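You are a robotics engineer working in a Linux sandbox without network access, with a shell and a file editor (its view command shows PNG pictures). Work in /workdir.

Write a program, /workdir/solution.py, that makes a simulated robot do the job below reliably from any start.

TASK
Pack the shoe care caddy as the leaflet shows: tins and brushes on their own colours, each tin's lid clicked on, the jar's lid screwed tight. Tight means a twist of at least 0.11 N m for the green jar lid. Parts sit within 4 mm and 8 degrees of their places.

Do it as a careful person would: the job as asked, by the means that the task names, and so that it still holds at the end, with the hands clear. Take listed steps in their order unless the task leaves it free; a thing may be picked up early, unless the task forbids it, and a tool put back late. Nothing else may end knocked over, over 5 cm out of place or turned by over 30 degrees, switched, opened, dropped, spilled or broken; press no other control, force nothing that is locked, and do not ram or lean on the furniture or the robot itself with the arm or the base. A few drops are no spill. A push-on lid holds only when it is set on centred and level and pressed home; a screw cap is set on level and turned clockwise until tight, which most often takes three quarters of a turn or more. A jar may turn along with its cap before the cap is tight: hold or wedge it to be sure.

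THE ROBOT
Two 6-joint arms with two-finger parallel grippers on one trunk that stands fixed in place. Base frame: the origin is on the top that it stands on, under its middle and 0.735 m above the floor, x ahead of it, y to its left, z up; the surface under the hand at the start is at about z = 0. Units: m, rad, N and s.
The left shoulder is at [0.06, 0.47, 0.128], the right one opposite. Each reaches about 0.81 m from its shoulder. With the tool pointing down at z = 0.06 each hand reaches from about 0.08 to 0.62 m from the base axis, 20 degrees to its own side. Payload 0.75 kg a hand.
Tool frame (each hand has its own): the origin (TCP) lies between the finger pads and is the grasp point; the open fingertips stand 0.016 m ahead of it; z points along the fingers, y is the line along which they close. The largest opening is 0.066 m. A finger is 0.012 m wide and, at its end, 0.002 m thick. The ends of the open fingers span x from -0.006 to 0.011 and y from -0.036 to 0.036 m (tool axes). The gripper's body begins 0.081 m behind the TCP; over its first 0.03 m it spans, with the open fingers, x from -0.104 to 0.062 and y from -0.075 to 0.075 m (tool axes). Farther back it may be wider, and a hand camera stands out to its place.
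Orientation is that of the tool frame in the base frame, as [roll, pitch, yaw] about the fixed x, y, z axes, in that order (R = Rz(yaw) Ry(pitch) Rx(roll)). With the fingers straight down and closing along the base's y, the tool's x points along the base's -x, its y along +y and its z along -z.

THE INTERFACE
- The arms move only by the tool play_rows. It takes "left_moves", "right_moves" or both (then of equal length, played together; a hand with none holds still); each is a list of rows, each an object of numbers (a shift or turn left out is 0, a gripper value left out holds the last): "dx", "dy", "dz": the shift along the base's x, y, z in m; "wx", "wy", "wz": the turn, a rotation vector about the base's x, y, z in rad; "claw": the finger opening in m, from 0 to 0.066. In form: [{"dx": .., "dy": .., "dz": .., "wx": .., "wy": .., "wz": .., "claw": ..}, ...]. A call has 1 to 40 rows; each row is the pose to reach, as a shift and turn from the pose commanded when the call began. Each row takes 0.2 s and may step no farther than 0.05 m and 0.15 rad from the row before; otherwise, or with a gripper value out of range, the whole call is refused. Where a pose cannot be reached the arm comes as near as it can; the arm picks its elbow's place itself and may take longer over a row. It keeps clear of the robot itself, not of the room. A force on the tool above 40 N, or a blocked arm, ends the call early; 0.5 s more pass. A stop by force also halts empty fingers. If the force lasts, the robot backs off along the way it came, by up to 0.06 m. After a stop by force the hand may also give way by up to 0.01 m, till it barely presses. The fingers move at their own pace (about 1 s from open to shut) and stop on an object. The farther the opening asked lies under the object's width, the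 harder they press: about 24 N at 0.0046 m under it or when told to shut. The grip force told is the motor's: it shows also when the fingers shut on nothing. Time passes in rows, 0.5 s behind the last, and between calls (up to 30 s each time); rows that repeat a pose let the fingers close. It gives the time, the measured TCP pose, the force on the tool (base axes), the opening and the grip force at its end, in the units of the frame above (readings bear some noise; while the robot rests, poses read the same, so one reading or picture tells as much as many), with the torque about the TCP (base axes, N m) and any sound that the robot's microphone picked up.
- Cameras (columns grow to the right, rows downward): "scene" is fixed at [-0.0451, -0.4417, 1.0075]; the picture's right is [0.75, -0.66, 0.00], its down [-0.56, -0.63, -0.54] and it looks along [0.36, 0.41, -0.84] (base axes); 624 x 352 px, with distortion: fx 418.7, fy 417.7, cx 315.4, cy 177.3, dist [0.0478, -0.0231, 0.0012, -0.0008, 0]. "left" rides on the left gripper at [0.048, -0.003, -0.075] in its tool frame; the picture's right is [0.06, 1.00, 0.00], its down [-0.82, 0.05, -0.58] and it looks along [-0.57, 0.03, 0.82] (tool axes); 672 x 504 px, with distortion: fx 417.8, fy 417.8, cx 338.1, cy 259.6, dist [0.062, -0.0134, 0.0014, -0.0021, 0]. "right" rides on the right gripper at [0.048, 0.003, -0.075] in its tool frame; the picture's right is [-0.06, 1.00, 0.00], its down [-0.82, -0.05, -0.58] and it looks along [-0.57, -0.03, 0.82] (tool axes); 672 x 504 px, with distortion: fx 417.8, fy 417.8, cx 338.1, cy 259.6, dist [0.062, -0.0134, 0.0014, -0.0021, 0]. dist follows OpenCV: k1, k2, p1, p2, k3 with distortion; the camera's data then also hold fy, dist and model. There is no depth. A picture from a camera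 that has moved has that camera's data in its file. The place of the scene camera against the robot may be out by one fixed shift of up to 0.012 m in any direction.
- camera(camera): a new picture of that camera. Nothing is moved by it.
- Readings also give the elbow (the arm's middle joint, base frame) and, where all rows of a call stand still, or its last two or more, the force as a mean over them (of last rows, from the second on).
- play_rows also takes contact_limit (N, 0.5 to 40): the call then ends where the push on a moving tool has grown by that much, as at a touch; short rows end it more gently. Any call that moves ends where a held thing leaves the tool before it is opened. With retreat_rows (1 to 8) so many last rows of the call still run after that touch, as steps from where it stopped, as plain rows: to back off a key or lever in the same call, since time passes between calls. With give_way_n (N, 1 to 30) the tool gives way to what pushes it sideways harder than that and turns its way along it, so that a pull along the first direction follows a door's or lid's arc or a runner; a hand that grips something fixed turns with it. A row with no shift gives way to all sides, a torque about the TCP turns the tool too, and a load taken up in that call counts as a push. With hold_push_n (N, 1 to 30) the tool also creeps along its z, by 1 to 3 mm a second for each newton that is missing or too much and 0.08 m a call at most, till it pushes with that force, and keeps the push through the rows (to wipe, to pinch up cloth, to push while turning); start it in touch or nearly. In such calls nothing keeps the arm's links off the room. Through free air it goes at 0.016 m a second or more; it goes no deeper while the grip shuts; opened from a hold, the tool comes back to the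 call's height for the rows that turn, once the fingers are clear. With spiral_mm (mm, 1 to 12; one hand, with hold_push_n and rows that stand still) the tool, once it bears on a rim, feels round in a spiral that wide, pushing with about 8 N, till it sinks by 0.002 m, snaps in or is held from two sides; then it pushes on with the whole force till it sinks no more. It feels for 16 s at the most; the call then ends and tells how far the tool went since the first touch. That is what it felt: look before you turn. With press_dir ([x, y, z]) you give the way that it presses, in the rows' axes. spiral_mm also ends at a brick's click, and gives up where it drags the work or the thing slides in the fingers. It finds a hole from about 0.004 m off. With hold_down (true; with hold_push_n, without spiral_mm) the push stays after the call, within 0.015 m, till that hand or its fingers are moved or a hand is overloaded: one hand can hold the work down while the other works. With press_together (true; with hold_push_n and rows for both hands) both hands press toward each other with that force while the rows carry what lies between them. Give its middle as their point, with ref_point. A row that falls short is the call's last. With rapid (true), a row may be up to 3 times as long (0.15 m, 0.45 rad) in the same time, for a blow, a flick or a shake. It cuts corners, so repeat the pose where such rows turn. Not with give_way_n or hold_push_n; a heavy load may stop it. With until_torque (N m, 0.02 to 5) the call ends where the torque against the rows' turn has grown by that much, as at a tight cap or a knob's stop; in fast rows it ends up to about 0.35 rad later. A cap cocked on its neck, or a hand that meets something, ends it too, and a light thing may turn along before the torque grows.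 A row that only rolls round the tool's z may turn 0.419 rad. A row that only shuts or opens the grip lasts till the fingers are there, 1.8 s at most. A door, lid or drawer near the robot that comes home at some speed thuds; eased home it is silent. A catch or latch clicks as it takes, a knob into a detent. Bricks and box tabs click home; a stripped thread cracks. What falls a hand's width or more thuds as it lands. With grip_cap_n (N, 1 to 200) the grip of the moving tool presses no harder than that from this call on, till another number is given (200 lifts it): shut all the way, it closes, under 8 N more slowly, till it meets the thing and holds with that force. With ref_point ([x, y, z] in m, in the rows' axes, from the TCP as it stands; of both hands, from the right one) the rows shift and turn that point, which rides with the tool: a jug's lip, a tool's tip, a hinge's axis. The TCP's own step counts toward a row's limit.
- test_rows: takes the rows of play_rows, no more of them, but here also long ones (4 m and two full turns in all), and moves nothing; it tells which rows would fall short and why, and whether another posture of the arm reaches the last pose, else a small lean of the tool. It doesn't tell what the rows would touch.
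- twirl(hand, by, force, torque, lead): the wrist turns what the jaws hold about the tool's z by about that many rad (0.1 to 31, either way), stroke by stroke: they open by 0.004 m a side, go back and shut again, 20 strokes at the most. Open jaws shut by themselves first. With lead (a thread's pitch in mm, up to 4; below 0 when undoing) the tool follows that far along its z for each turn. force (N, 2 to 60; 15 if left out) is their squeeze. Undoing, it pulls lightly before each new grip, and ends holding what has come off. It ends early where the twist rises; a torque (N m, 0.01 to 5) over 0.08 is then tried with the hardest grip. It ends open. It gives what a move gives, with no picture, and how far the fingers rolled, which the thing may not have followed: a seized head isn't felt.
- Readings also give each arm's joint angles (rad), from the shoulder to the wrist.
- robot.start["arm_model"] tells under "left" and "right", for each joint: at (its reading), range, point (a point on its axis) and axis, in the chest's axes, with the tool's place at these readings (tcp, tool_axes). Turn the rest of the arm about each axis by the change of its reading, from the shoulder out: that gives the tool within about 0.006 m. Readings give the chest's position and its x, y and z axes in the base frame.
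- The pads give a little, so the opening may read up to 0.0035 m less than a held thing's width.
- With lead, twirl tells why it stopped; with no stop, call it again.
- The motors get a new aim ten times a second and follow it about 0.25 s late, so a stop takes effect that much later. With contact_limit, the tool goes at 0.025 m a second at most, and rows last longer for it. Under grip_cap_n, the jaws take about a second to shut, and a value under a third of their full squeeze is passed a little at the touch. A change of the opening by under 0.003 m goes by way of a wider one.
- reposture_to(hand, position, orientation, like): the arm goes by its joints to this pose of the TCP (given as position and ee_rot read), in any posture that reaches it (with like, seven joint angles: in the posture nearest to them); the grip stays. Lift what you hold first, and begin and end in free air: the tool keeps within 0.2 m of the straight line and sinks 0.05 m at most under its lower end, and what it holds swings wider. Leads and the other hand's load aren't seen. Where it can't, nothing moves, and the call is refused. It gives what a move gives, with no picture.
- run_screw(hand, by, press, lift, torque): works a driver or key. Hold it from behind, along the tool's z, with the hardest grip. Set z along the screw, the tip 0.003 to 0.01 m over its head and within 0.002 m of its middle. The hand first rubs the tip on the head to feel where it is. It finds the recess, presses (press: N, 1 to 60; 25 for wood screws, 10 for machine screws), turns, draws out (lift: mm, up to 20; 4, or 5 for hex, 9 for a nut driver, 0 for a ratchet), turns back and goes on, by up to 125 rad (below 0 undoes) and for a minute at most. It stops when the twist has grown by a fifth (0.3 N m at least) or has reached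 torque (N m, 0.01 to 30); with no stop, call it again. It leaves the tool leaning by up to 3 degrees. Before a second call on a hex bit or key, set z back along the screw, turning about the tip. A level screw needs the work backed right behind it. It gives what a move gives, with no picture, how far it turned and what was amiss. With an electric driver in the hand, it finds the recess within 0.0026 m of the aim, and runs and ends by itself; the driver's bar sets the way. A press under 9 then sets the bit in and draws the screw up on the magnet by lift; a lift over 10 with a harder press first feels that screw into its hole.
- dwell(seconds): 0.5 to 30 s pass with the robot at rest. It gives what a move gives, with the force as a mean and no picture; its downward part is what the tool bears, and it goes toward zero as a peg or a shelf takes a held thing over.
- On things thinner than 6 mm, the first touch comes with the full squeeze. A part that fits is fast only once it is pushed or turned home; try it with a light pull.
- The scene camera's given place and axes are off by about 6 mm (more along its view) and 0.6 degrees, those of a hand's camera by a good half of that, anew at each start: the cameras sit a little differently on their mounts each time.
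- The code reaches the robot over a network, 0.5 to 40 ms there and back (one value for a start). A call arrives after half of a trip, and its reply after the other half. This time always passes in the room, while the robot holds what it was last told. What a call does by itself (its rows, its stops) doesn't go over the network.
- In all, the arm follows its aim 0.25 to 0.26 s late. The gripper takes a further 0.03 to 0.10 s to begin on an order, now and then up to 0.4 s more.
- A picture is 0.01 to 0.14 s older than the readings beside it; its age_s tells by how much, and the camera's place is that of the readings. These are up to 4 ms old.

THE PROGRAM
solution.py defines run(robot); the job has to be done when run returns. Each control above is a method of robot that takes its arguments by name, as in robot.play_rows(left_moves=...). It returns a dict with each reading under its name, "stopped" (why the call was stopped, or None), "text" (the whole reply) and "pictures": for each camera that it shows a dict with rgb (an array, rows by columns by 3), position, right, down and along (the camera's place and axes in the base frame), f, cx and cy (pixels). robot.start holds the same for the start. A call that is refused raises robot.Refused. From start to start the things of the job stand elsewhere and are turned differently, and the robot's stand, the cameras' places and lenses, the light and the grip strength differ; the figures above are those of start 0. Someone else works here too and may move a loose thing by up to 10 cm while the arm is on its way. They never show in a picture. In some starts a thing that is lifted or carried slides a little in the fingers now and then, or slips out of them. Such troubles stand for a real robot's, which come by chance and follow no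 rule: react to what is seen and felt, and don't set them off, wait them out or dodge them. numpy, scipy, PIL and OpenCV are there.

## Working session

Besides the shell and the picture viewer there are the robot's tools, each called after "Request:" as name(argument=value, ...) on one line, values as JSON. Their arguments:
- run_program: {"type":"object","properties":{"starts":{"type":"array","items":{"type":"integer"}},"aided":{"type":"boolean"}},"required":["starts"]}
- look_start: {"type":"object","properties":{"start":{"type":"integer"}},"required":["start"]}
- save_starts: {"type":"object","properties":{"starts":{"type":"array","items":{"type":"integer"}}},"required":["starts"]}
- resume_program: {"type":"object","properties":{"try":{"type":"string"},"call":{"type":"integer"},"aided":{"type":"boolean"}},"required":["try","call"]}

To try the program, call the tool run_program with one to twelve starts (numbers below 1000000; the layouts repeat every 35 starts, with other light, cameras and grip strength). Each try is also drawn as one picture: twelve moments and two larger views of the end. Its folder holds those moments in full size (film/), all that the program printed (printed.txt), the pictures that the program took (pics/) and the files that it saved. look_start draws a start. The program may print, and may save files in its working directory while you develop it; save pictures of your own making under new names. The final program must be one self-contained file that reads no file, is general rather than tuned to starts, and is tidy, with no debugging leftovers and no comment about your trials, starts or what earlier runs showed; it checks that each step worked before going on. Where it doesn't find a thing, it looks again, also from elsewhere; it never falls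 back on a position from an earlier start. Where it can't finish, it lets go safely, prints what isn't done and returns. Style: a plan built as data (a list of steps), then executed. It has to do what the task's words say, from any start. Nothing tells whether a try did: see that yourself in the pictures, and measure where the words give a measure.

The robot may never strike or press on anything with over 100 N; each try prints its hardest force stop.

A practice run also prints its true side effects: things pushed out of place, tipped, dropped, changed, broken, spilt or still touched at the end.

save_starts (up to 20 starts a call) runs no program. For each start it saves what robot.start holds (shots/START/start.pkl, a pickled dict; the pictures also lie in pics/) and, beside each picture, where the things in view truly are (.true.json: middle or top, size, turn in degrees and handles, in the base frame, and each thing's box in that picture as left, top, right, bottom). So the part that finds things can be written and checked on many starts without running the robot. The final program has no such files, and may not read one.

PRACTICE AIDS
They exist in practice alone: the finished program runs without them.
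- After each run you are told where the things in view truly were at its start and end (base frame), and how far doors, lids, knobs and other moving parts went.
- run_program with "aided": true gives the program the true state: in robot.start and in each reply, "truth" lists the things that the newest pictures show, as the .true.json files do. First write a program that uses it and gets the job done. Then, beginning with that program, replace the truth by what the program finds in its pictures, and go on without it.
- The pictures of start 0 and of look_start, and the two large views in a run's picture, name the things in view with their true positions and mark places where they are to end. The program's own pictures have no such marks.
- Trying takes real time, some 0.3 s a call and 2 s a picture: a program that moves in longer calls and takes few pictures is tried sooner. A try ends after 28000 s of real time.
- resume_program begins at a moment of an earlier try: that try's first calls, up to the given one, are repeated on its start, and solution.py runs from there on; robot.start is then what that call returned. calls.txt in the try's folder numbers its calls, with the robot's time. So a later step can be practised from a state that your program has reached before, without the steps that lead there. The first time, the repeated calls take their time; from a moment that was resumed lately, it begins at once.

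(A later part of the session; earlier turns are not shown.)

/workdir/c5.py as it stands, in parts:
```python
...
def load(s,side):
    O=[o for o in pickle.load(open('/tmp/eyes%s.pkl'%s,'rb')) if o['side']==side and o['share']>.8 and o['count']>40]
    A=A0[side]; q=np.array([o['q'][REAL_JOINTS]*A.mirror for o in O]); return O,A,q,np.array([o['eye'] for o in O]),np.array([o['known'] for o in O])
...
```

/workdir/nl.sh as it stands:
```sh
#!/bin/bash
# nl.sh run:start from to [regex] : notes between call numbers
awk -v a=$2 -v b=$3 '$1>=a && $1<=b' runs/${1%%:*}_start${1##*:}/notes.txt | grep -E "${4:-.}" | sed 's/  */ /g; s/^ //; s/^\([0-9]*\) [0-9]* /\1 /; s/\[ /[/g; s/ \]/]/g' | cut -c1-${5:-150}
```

View /workdir/v/b.png

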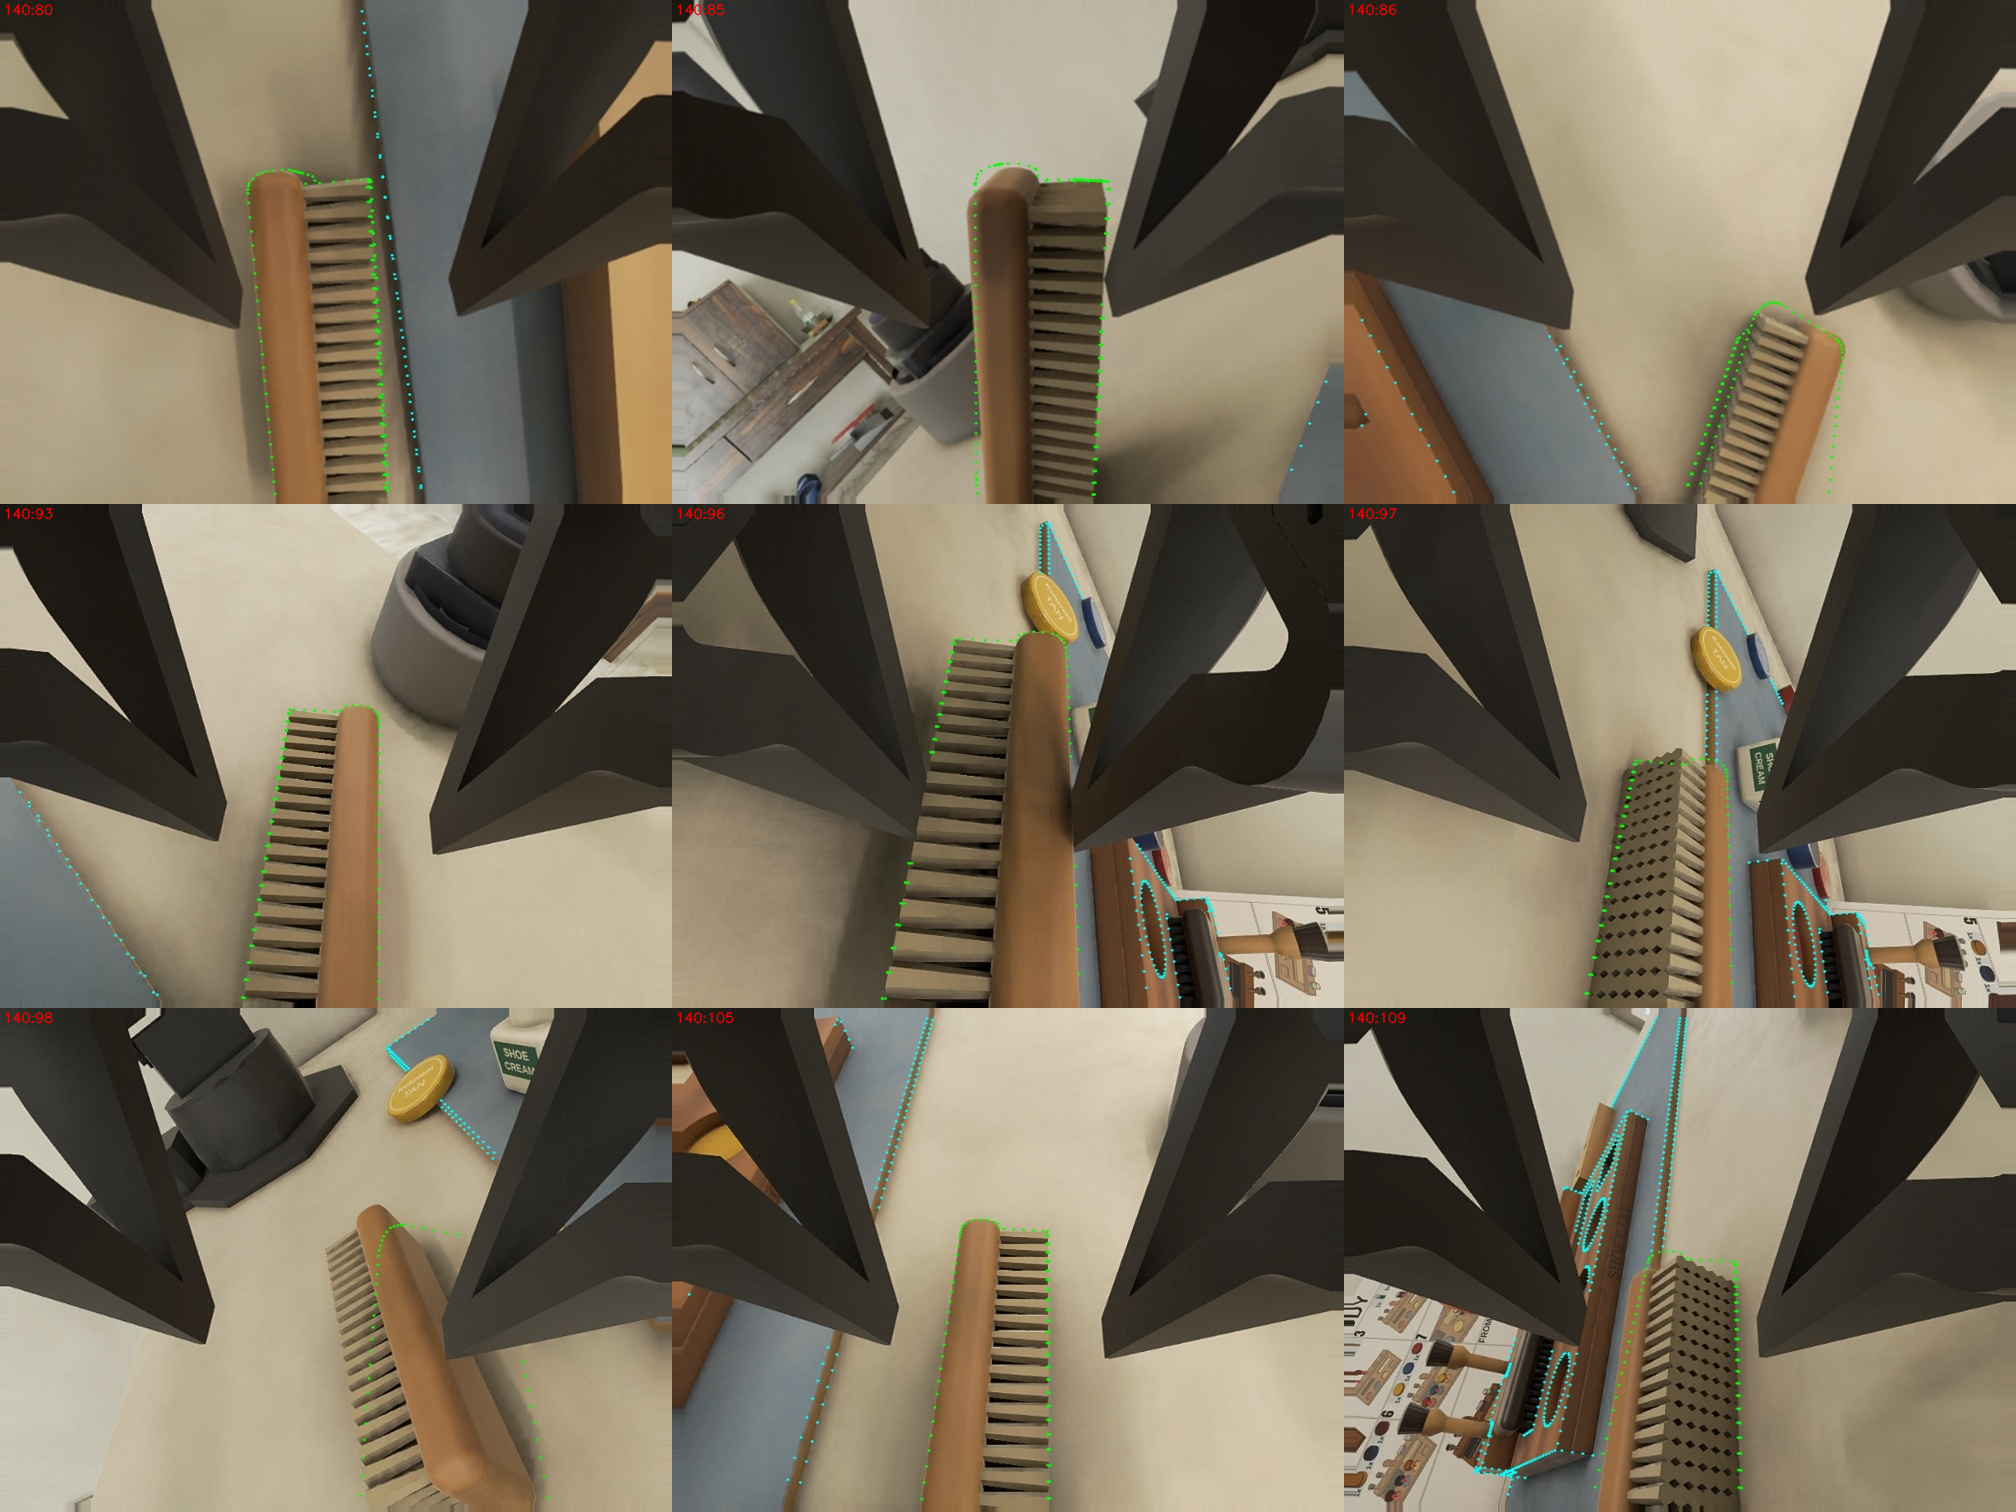

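View /workdir/v/a.png

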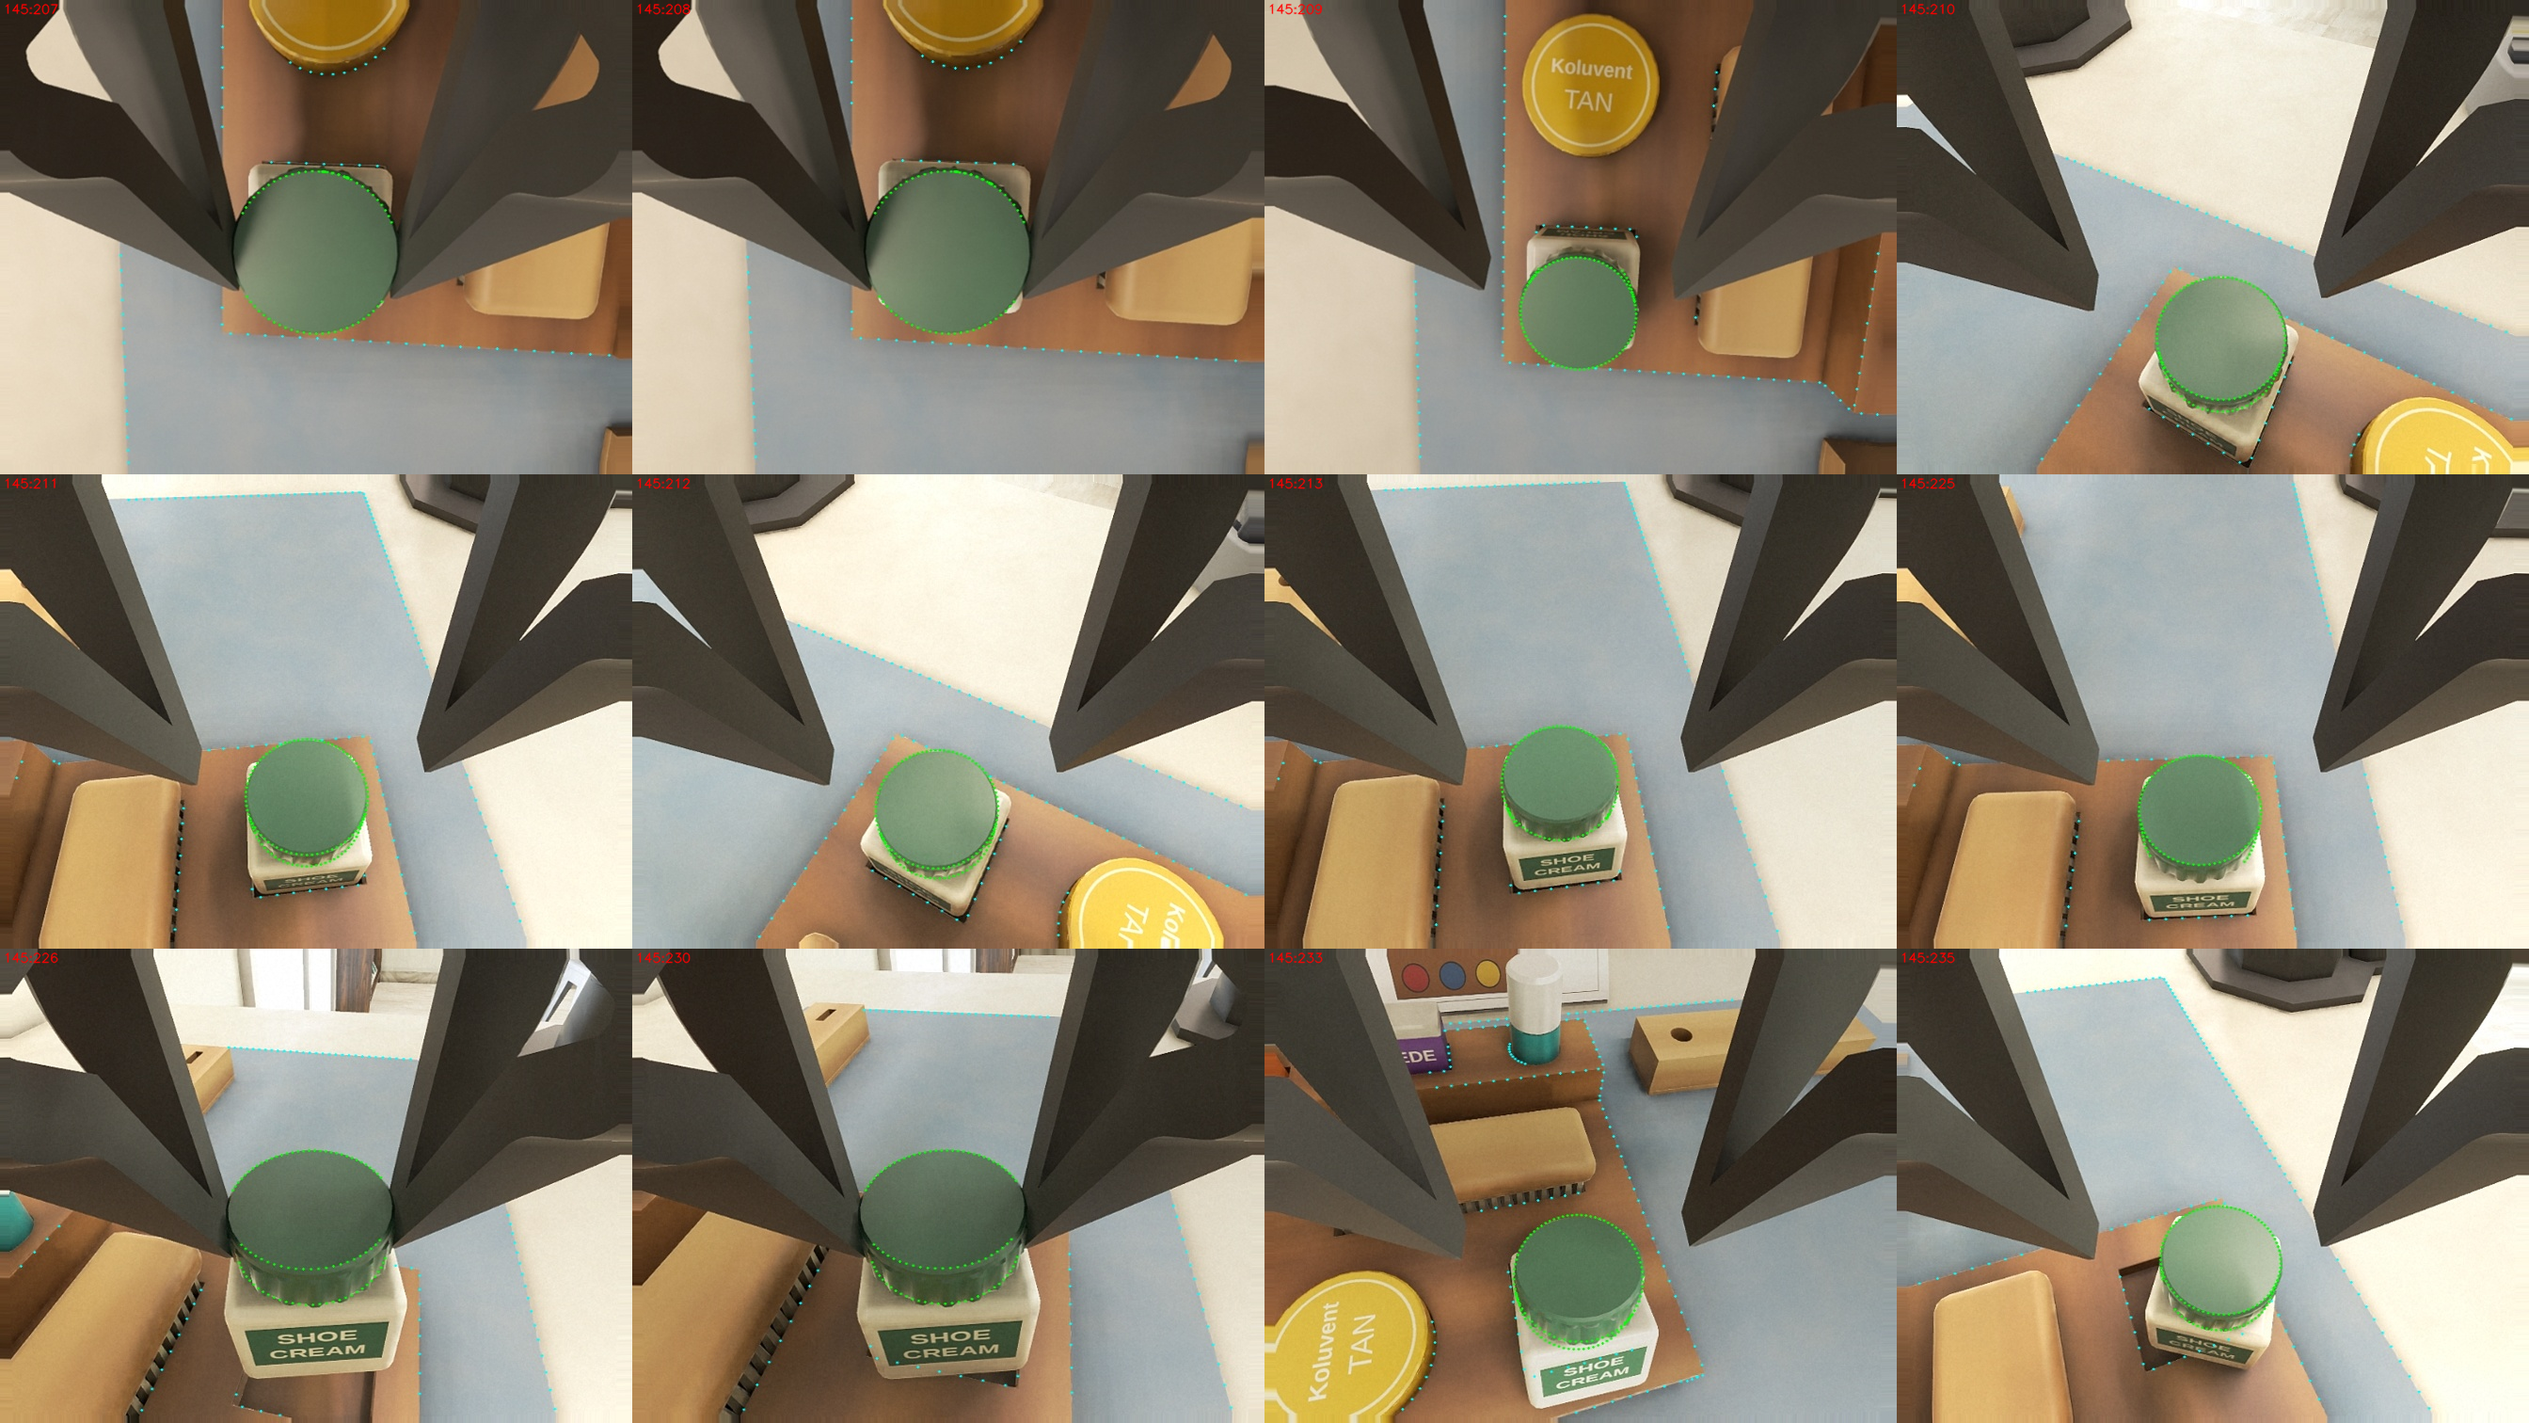

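```bash
cd /workdir && ./nl.sh 034:145 846 1042 . 150 | grep -v review | head -30; python3 - <<'EOF'
import pickle,numpy as np
np.set_printoptions(precision=3,suppress=True,linewidth=200)
f=open('runs/034_start145/log.pkl','rb'); L=[]
while True:
    try: L.append(pickle.load(f))
    except EOFError: break
for i in list(range(738,744))+list(range(750,756)):
    n,kw,r=L[i]
    print(i+1,n,{k:(len(v) if isinstance(v,list) else v) for k,v in kw.items()},r.get('t'),r.get('right_position'),r.get('right_ft_force'),r.get('right_moment'),r.get('right_opening'),r.get('right_grip_force'),r.get('right_joint angles'),r.get('heard'))
EOF
```

```text
846 STEP place jar
959 LEG jar right 3.66 from [-69.6 -107.1 31.2] z [-0.1 -0. -100.] to home
961 refit p247 jar cad 0.91 sh 0.89 od 1.59 move [0.6 0.1 -0.1 -0.1 -0.8 1.9] 
963 at grip [0.3 0. 0.1 1.4 4.3 -3.9]
964 closed 40.20 34.00 32.50
964 TROUBLE jar is not in the fingers
976 STEP place jar
980 LEG jar right 3.71 from [-70.2 -106.4 29.9] z [-3.2 2.2 -99.9] to home
983 refit p258 jar cad 0.96 sh 0.93 od -0.16 move [1.4 -1.2 1.7 -43.2 -59.6 -4.2] 
986 at grip [-1.1 -0.3 -0.7 -1.5 -0.5 -0.6]
987 closed 40.20 34.00 33.30
987 TROUBLE jar is not in the fingers
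999 STEP place jar
1003 LEG jar right 3.73 from [-70.9 -106.1 29.2] z [-0.3 1.6 -100.] to home
1005 refit p269 jar cad 0.94 sh 0.87 od 1.45 move [-0.6 -0.2 -0.1 -1.6 1.8 -3.7] 
1007 at grip [-0.2 1. -0.5 -1.9 -0.2 -4.]
1008 closed 39.80 34.00 33.00
1008 TROUBLE jar is not in the fingers
1020 STEP place jar
1024 LEG jar left 4.25 from [-71.5 -106.3 29.5] z [7.2 -46.2 -88.4] to home
1027 refit p280 jar cad 0.90 sh 0.95 od 1.16 move [0.8 -1. 1.5 -30.2 -41.5 -4.2] 
1029 at grip [-0.2 -0.4 0.6 -4.1 -2.7 3.1]
1030 closed 40.20 34.00 33.30
1030 TROUBLE jar is not in the fingers
1042 END cpu 234.64
739 play_rows {'right_moves': 15} 1829.8 [0.3078, -0.1251, 0.0803] [-0.3, -0.5, -2.8] [0.27, -0.08, -0.03] 0.0569 0.0 [1.009, 0.33, 0.0, 1.632, -0.136, 1.216, -2.735] None
740 play_rows {'right_moves': 2, 'grip_cap_n': 12} 1832.1 [0.3088, -0.1249, 0.0806] [5.8, 7.3, 0.0] [-0.21, 0.21, -0.03] 0.0398 9.4 [1.007, 0.328, 0.0, 1.634, -0.14, 1.213, -2.738] None
741 play_rows {'right_moves': 29, 'until_torque': 0.16800000000000004} 1838.5 [0.3067, -0.1256, 0.0794] [-4.3, -6.5, 2.6] [0.35, -0.12, 0.08] 0.039 9.3 [1.014, 0.351, 0.0, 1.604, -0.147, 1.262, 0.162] None
742 play_rows {'right_moves': 27, 'until_torque': 0.16800000000000004} 1845.2 [0.3076, -0.1249, 0.0746] [2.6, 3.6, 0.7] [0.32, -0.04, 0.06] 0.0394 10.2 [0.998, 0.346, 0.0, 1.627, -0.112, 1.22, 2.541] None
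743 play_rows {'right_moves': 2, 'grip_cap_n': 200} 1846.3 [0.3076, -0.1251, 0.0747] [5.9, 8.0, -1.2] [0.04, 0.05, 0.03] 0.0569 0.1 [0.998, 0.346, 0.0, 1.627, -0.113, 1.22, 2.541] None
744 play_rows {'right_moves': 13} 1849.5 [0.3082, -0.1242, 0.1235] [-2.2, -2.6, -1.7] [0.08, 0.06, 0.0] 0.0569 0.0 [0.99, 0.293, 0.0, 1.532, -0.089, 1.36, 2.546] None
751 play_rows {'right_moves': 15} 1870.2 [0.3073, -0.1264, 0.0819] [-1.0, -4.5, -3.2] [0.28, -0.07, 0.0] 0.0569 0.1 [1.002, 0.307, 0.0, 1.66, -0.126, 1.185, -2.747] None
752 play_rows {'right_moves': 2, 'grip_cap_n': 12} 1872.3 [0.3079, -0.1258, 0.0821] [2.3, 4.2, 0.1] [-0.19, 0.19, 0.0] 0.0398 10.6 [1.002, 0.307, 0.0, 1.66, -0.126, 1.182, -2.749] None
753 play_rows {'right_moves': 29, 'until_torque': 0.16800000000000004} 1878.6 [0.3061, -0.1259, 0.082] [-4.5, -6.5, 2.8] [0.22, -0.13, 0.09] 0.0398 9.6 [1.009, 0.335, 0.0, 1.618, -0.133, 1.246, 0.155] None
754 play_rows {'right_moves': 27, 'until_torque': 0.16800000000000004} 1887.9 [0.3073, -0.1198, 0.0846] [7.7, 13.0, 3.8] [0.13, -0.04, -0.05] 0.025 8.1 [0.998, 0.311, 0.0, 1.642, -0.096, 1.182, 2.531] None
755 play_rows {'right_moves': 2, 'grip_cap_n': 200} 1889.2 [0.3066, -0.1235, 0.0827] [3.2, 5.9, 0.1] [0.29, -0.1, 0.02] 0.0569 0.2 [0.995, 0.309, 0.0, 1.653, -0.096, 1.183, 2.531] None
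756 play_rows {'right_moves': 13} 1892.4 [0.3043, -0.1256, 0.1264] [1.6, 0.7, 0.0] [-0.14, 0.17, -0.01] 0.0569 0.0 [0.986, 0.26, 0.0, 1.569, -0.072, 1.325, 2.543] None
```

```bash
cd /workdir && for d in runs/03[0134]_start*; do echo "${d##runs/} $(grep -E "twisted" $d/notes.txt | awk '{printf "[q%s T%s o%s z%s] ", $5,$6,$7,($NF=="]"?$(NF-1):$NF)}' | tr -d ']' )"; done
```

```text
030_start100 [q2.53 T0.000 o40.30 z80.1 [q1.76 T0.282 o40.30 z77.4 [q-2.52 T0.274 o39.70 z78.6 
030_start101 [q2.54 T0.000 o39.00 z79.3 [q1.50 T0.220 o39.70 z77.7 [q-2.53 T0.270 o40.30 z80.4 
030_start102 
030_start103 [q2.53 T0.000 o39.90 z79.8 [q1.68 T0.220 o39.70 z78.7 [q-2.51 T0.279 o39.10 z77.9 
030_start104 [q2.54 T0.000 o39.30 z77. [q1.85 T0.301 o38.10 z79.7 [q-2.59 T0.215 o40.60 z80.3 
030_start105 [q2.52 T0.000 o40.40 z78.3 [q1.93 T0.213 o39.40 z78.7 [q-2.50 T0.229 o39.90 z80.8 
030_start106 [q2.53 T0.000 o39.20 z77.2 [q1.53 T0.213 o40.30 z77.3 [q-2.36 T0.217 o39.80 z77.7 
030_start107 [q2.52 T0.000 o39.10 z78. [q1.73 T0.256 o39.20 z77.3 [q-2.48 T0.250 o39.90 z78.9 
030_start108 [q2.53 T0.000 o39.10 z76.4 [q2.66 T0.030 o16.20 z84.3 [q-2.52 T0.253 o39.90 z81.1 [q-2.53 T0.249 o40.10 z79.2 
030_start109 [q2.54 T0.000 o39.80 z74.6 [q1.82 T0.350 o39.30 z76.3 [q-2.61 T0.214 o40.30 z78.5 
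030_start110 [q2.53 T0.000 o39.80 z81.3 [q2.02 T0.226 o36.30 z79.4 [q-2.60 T0.238 o40.30 z80.4 
030_start111 [q2.53 T0.000 o39.10 z78.4 [q1.51 T0.221 o39.30 z78.8 [q-2.58 T0.254 o40.00 z80.9 
031_start112 [q2.52 T0.000 o39.00 z77.1 [q2.19 T0.244 o38.10 z78.2 [q-2.61 T0.245 o40.30 z80.6 
031_start113 [q2.53 T0.000 o40.20 z76.5 [q1.79 T0.220 o37.90 z78.8 [q-1.80 T0.218 o39.90 z80.5 
031_start114 [q2.53 T0.000 o40.30 z80.1 [q1.67 T0.290 o40.30 z77.7 [q-2.62 T0.249 o40.30 z82. 
031_start115 [q2.53 T0.000 o39.20 z76.9 [q1.84 T0.251 o38.00 z78.8 [q-1.97 T0.229 o40.00 z80.1 
031_start116 [q2.68 T0.155 o39.30 z77.3 [q1.74 T0.361 o39.50 z76.9 [q-2.48 T0.283 o39.30 z77.4 
031_start117 [q2.53 T0.000 o39.30 z76.7 [q1.84 T0.313 o37.80 z80.4 [q-2.57 T0.245 o39.90 z79.9 
031_start118 [q2.56 T0.042 o39.00 z77. [q1.67 T0.267 o40.00 z77.9 [q-2.41 T0.268 o40.20 z79.8 
031_start119 [q2.52 T0.000 o39.80 z81.7 [q1.67 T0.218 o40.00 z77.5 [q-2.58 T0.268 o39.60 z78.3 
031_start120 [q2.53 T0.000 o39.80 z81.1 [q1.81 T0.225 o38.60 z79.3 [q-2.63 T0.211 o40.40 z81.8 
031_start121 [q2.53 T0.000 o39.70 z79.4 [q1.73 T0.211 o39.40 z76.4 [q-2.60 T0.339 o40.20 z79.5 
031_start122 [q2.53 T0.000 o39.20 z77.2 [q2.08 T0.260 o37.80 z77.6 [q-2.54 T0.311 o40.00 z79.9 
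031_start123 [q2.53 T0.000 o39.10 z77.2 [q1.85 T0.259 o39.90 z80.9 [q-2.52 T0.289 o39.30 z77.3 
033_start125 [q2.52 T0.000 o39.20 z77.6 [q1.77 T0.232 o39.60 z78.5 [q-2.54 T0.270 o40.10 z77.3 
033_start126 [q2.52 T0.000 o40.00 z81.1 [q1.68 T0.240 o40.60 z78.5 [q-2.60 T0.282 o40.00 z80.3 
033_start127 [q2.53 T0.000 o39.20 z77.6 [q1.57 T0.225 o39.20 z76.7 [q-2.59 T0.301 o39.50 z79.3 
033_start128 [q2.53 T0.000 o40.30 z80.3 [q1.50 T0.262 o40.00 z76.8 [q-2.63 T0.315 o40.30 z77.6 
033_start129 [q2.50 T0.000 o39.20 z78.7 [q1.63 T0.248 o39.30 z77.2 [q-2.61 T0.235 o39.80 z79.3 
033_start130 [q2.49 T0.000 o40.30 z77.9 [q2.32 T0.161 o30.80 z79.7 [q-2.51 T0.331 o39.90 z80.7 
033_start131 [q2.54 T0.000 o39.10 z77. [q1.44 T0.241 o39.10 z77.4 [q-2.44 T0.298 o39.50 z81.5 
033_start132 [q2.54 T0.000 o39.00 z78.3 [q1.64 T0.358 o39.40 z76.4 [q-2.60 T0.234 o39.80 z79.7 
033_start133 [q2.52 T0.000 o39.10 z76.4 [q1.41 T0.220 o40.10 z80.6 [q-2.65 T0.231 o40.30 z78.9 
033_start134 
033_start135 [q2.51 T0.000 o40.60 z77.9 [q1.69 T0.290 o40.00 z79.4 [q-2.41 T0.334 o39.80 z79. 
033_start136 
034_start134 [q2.53 T0.000 o39.10 z77.5 [q1.37 T0.328 o39.80 z81.1 [q-2.70 T0.273 o40.30 z79.4 
034_start136 [q2.49 T0.000 o39.60 z79.4 [q1.57 T0.223 o39.60 z78.6 [q-2.56 T0.216 o40.30 z80.8 
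034_start137 [q2.53 T0.000 o39.20 z77.6 [q1.54 T0.231 o39.60 z80.1 [q-2.65 T0.287 o40.00 z80. 
034_start138 [q2.43 T0.212 o39.00 z77.5 [q1.83 T0.364 o39.60 z77.3 
034_start139 [q2.51 T0.000 o39.20 z77. [q1.92 T0.228 o37.20 z78.9 [q-2.59 T0.311 o40.00 z80.1 
034_start140 [q2.52 T0.000 o40.30 z76.5 [q1.66 T0.247 o39.80 z78.9 [q-2.45 T0.252 o40.00 z80.6 
034_start141 [q2.52 T0.000 o40.50 z78.1 [q1.43 T0.253 o40.10 z78.7 [q-2.51 T0.262 o40.10 z78.2 
034_start142 [q2.54 T0.000 o39.80 z78.3 [q1.73 T0.213 o40.20 z78.7 [q-2.50 T0.229 o39.60 z79.4 
034_start143 [q2.53 T0.000 o39.10 z76.8 [q2.32 T0.302 o34.20 z79.6 [q-2.57 T0.263 o40.00 z81.3 
034_start144 [q2.53 T0.000 o39.30 z76.9 [q1.51 T0.225 o40.30 z78.4 [q-2.57 T0.272 o40.60 z78.6 
034_start145 [q2.54 T0.000 o39.40 z76. [q2.53 T0.000 o25.00 z86.8 [q1.13 T0.510 o45.20 z78.2 [q2.79 T0.027 o37.80 z86.7 
034_start146 [q2.54 T0.000 o39.30 z76.1 [q1.96 T0.228 o36.60 z76.9 [q-2.17 T0.235 o40.20 z80.1 
```

```bash
cd /workdir && grep -il "crack\|strip" runs/*/notes.txt runs/*/printed.txt notes.txt 2>/dev/null | head; for d in runs/0[23]*_start*; do awk -v d=${d##runs/} '/LEG (black|beige) brush/ { if ($7+0>6) {print d, $0; n=2} else if (n>0) {print d,"      next:", $0; n=0} }' $d/notes.txt 2>/dev/null | sed 's/  */ /g' | cut -c1-150; done; python3 - <<'EOF'
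import json,glob
T=json.load(open('truth_all.json'))
print(type(T), list(T)[:5] if isinstance(T,dict) else len(T))
EOF
```

```text
029_start38 52 137 LEG black brush right 11.75 from [-155.1 -238.8 7.5] z [ 74. 53.4 -40.8] to [-212. -240. 73.2]
029_start38 69 205 LEG black brush right 11.32 from [-241.5 -240.1 37.3] z [ 66.5 0.4 -74.7] to [-266.6 -293.3 51.7]
029_start38 next: 75 228 LEG black brush right 1.33 from [-263.9 -241.3 0.1] z [-50. -0.1 -86.6] to home
029_start45 104 321 LEG black brush right 10.66 from [ 19.7 -467.2 -0.1] z [-69.7 11.7 -70.7] to [ -30. -467. 73.2]
029_start45 next: 240 725 LEG black brush right 1.07 from [ -27. -508.6 0.1] z [ 9.1 20.7 -97.4] to home
029_start45 317 897 LEG black brush right 11.71 from [ 8.2 92. 65.1] z [ 0.8 70.6 -70.8] to [-221.6 -193.3 51.7]
029_start45 341 967 LEG black brush right 11.25 from [-223.5 -241.5 37.2] z [ 0.3 -69.6 -71.8] to [-266.6 -233.3 51.7]
029_start45 next: 361 1019 LEG black brush right 0.85 from [-261.8 -234.7 0.5] z [ 21. -9.4 -97.3] to home
029_start45 382 1073 LEG beige brush right 10.36 from [ -39.2 -311. 8.1] z [ 82.9 -24.6 -50.1] to [ -48.7 -346.5 81.2]
029_start45 408 1149 LEG beige brush right 11.72 from [ -93.9 -319.9 42.2] z [ 60.9 -36. -70.7] to [-206.6 -233.3 51.7]
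029_start45 next: 428 1209 LEG beige brush right 0.65 from [-210.5 -229. 0.1] z [ 0.1 -0.1 -100. ] to home
029_start53 109 337 LEG black brush right 10.88 from [ -93.6 -266.2 8. ] z [ 70.7 2. -70.7] to [-183.7 -246.5 73.2]
029_start53 next: 117 372 LEG black brush right 0.89 from [-120.7 -266.8 7.9] z [ 25.8 0.7 -96.6] to home
029_start53 135 413 LEG beige brush right 10.67 from [ 9.2 -468.2 0.1] z [-70.6 -4.2 -70.7] to [ -15. -467. 73.2]
030_start105 238 539 LEG beige brush right 10.04 from [ 180.5 -288.3 17.3] z [ 16.5 -1.5 -98.6] to [-231.9 -144. 15.7]
030_start105 next: 261 610 LEG beige brush right 0.71 from [-235. -144.8 0.2] z [ -0. -0. -100.] to home
031_start117 371 938 LEG black brush left 11.16 from [11.2 82. 27.5] z [ -0.6 -82.6 -56.4] to home
031_start117 next: 401 1006 LEG beige brush right 0.83 from [ 27. -263. 8.1] z [ 0.1 -0.1 -100. ] to home
031_start121 418 1089 LEG beige brush right 9.51 from [-176. -290.4 20.9] z [ 22.9 10.2 -96.8] to [-225. -272. 15.7]
031_start121 next: 429 1124 LEG beige brush right 0.72 from [-163.5 -280.1 5.9] z [ 15.4 0.1 -98.8] to home
034_start140 247 570 LEG beige brush right 9.97 from [ 179.3 -288.3 18.5] z [ 18.6 67.6 -71.4] to [-203.3 -48.4 51.7]
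034_start140 next: 266 620 LEG beige brush right 1.87 from [-195.2 -47.5 47.2] z [ 22.8 52.4 -82.1] to home
034_start140 288 687 LEG beige brush left 9.67 from [-197.8 -13.9 15.8] z [-11.2 12.1 -98.6] to [-248. 100. 15.7]
034_start140 next: 304 738 LEG beige brush left 1.12 from [-260.7 80.7 22. ] z [-44.6 28.4 -84.9] to home
034_start140 322 792 LEG beige brush left 9.66 from [-240.6 99.8 17.2] z [ 16.2 -0.3 -98.7] to [-248. 160. 15.7]
034_start140 next: 337 828 LEG beige brush left 1.15 from [-260.4 168.5 19. ] z [-44.7 -22.9 -86.5] to home
034_start140 353 871 LEG beige brush left 9.67 from [-239.4 159.4 16.8] z [ 16.8 1.2 -98.6] to [-248. 160. 15.7]
034_start140 next: 368 910 LEG beige brush left 1.18 from [-267.4 182.3 23.5] z [-45.2 -23.8 -85.9] to home
034_start140 385 960 LEG beige brush left 9.61 from [-239.7 159.4 20.2] z [ 0.3 -0. -100. ] to [-248. 160. 15.7]
034_start140 next: 402 1014 LEG beige brush left 1.11 from [-244.3 149.9 11.5] z [-42.7 25.1 -86.8] to home
<class 'dict'> ['0', '1', '2', '3', '4']
```

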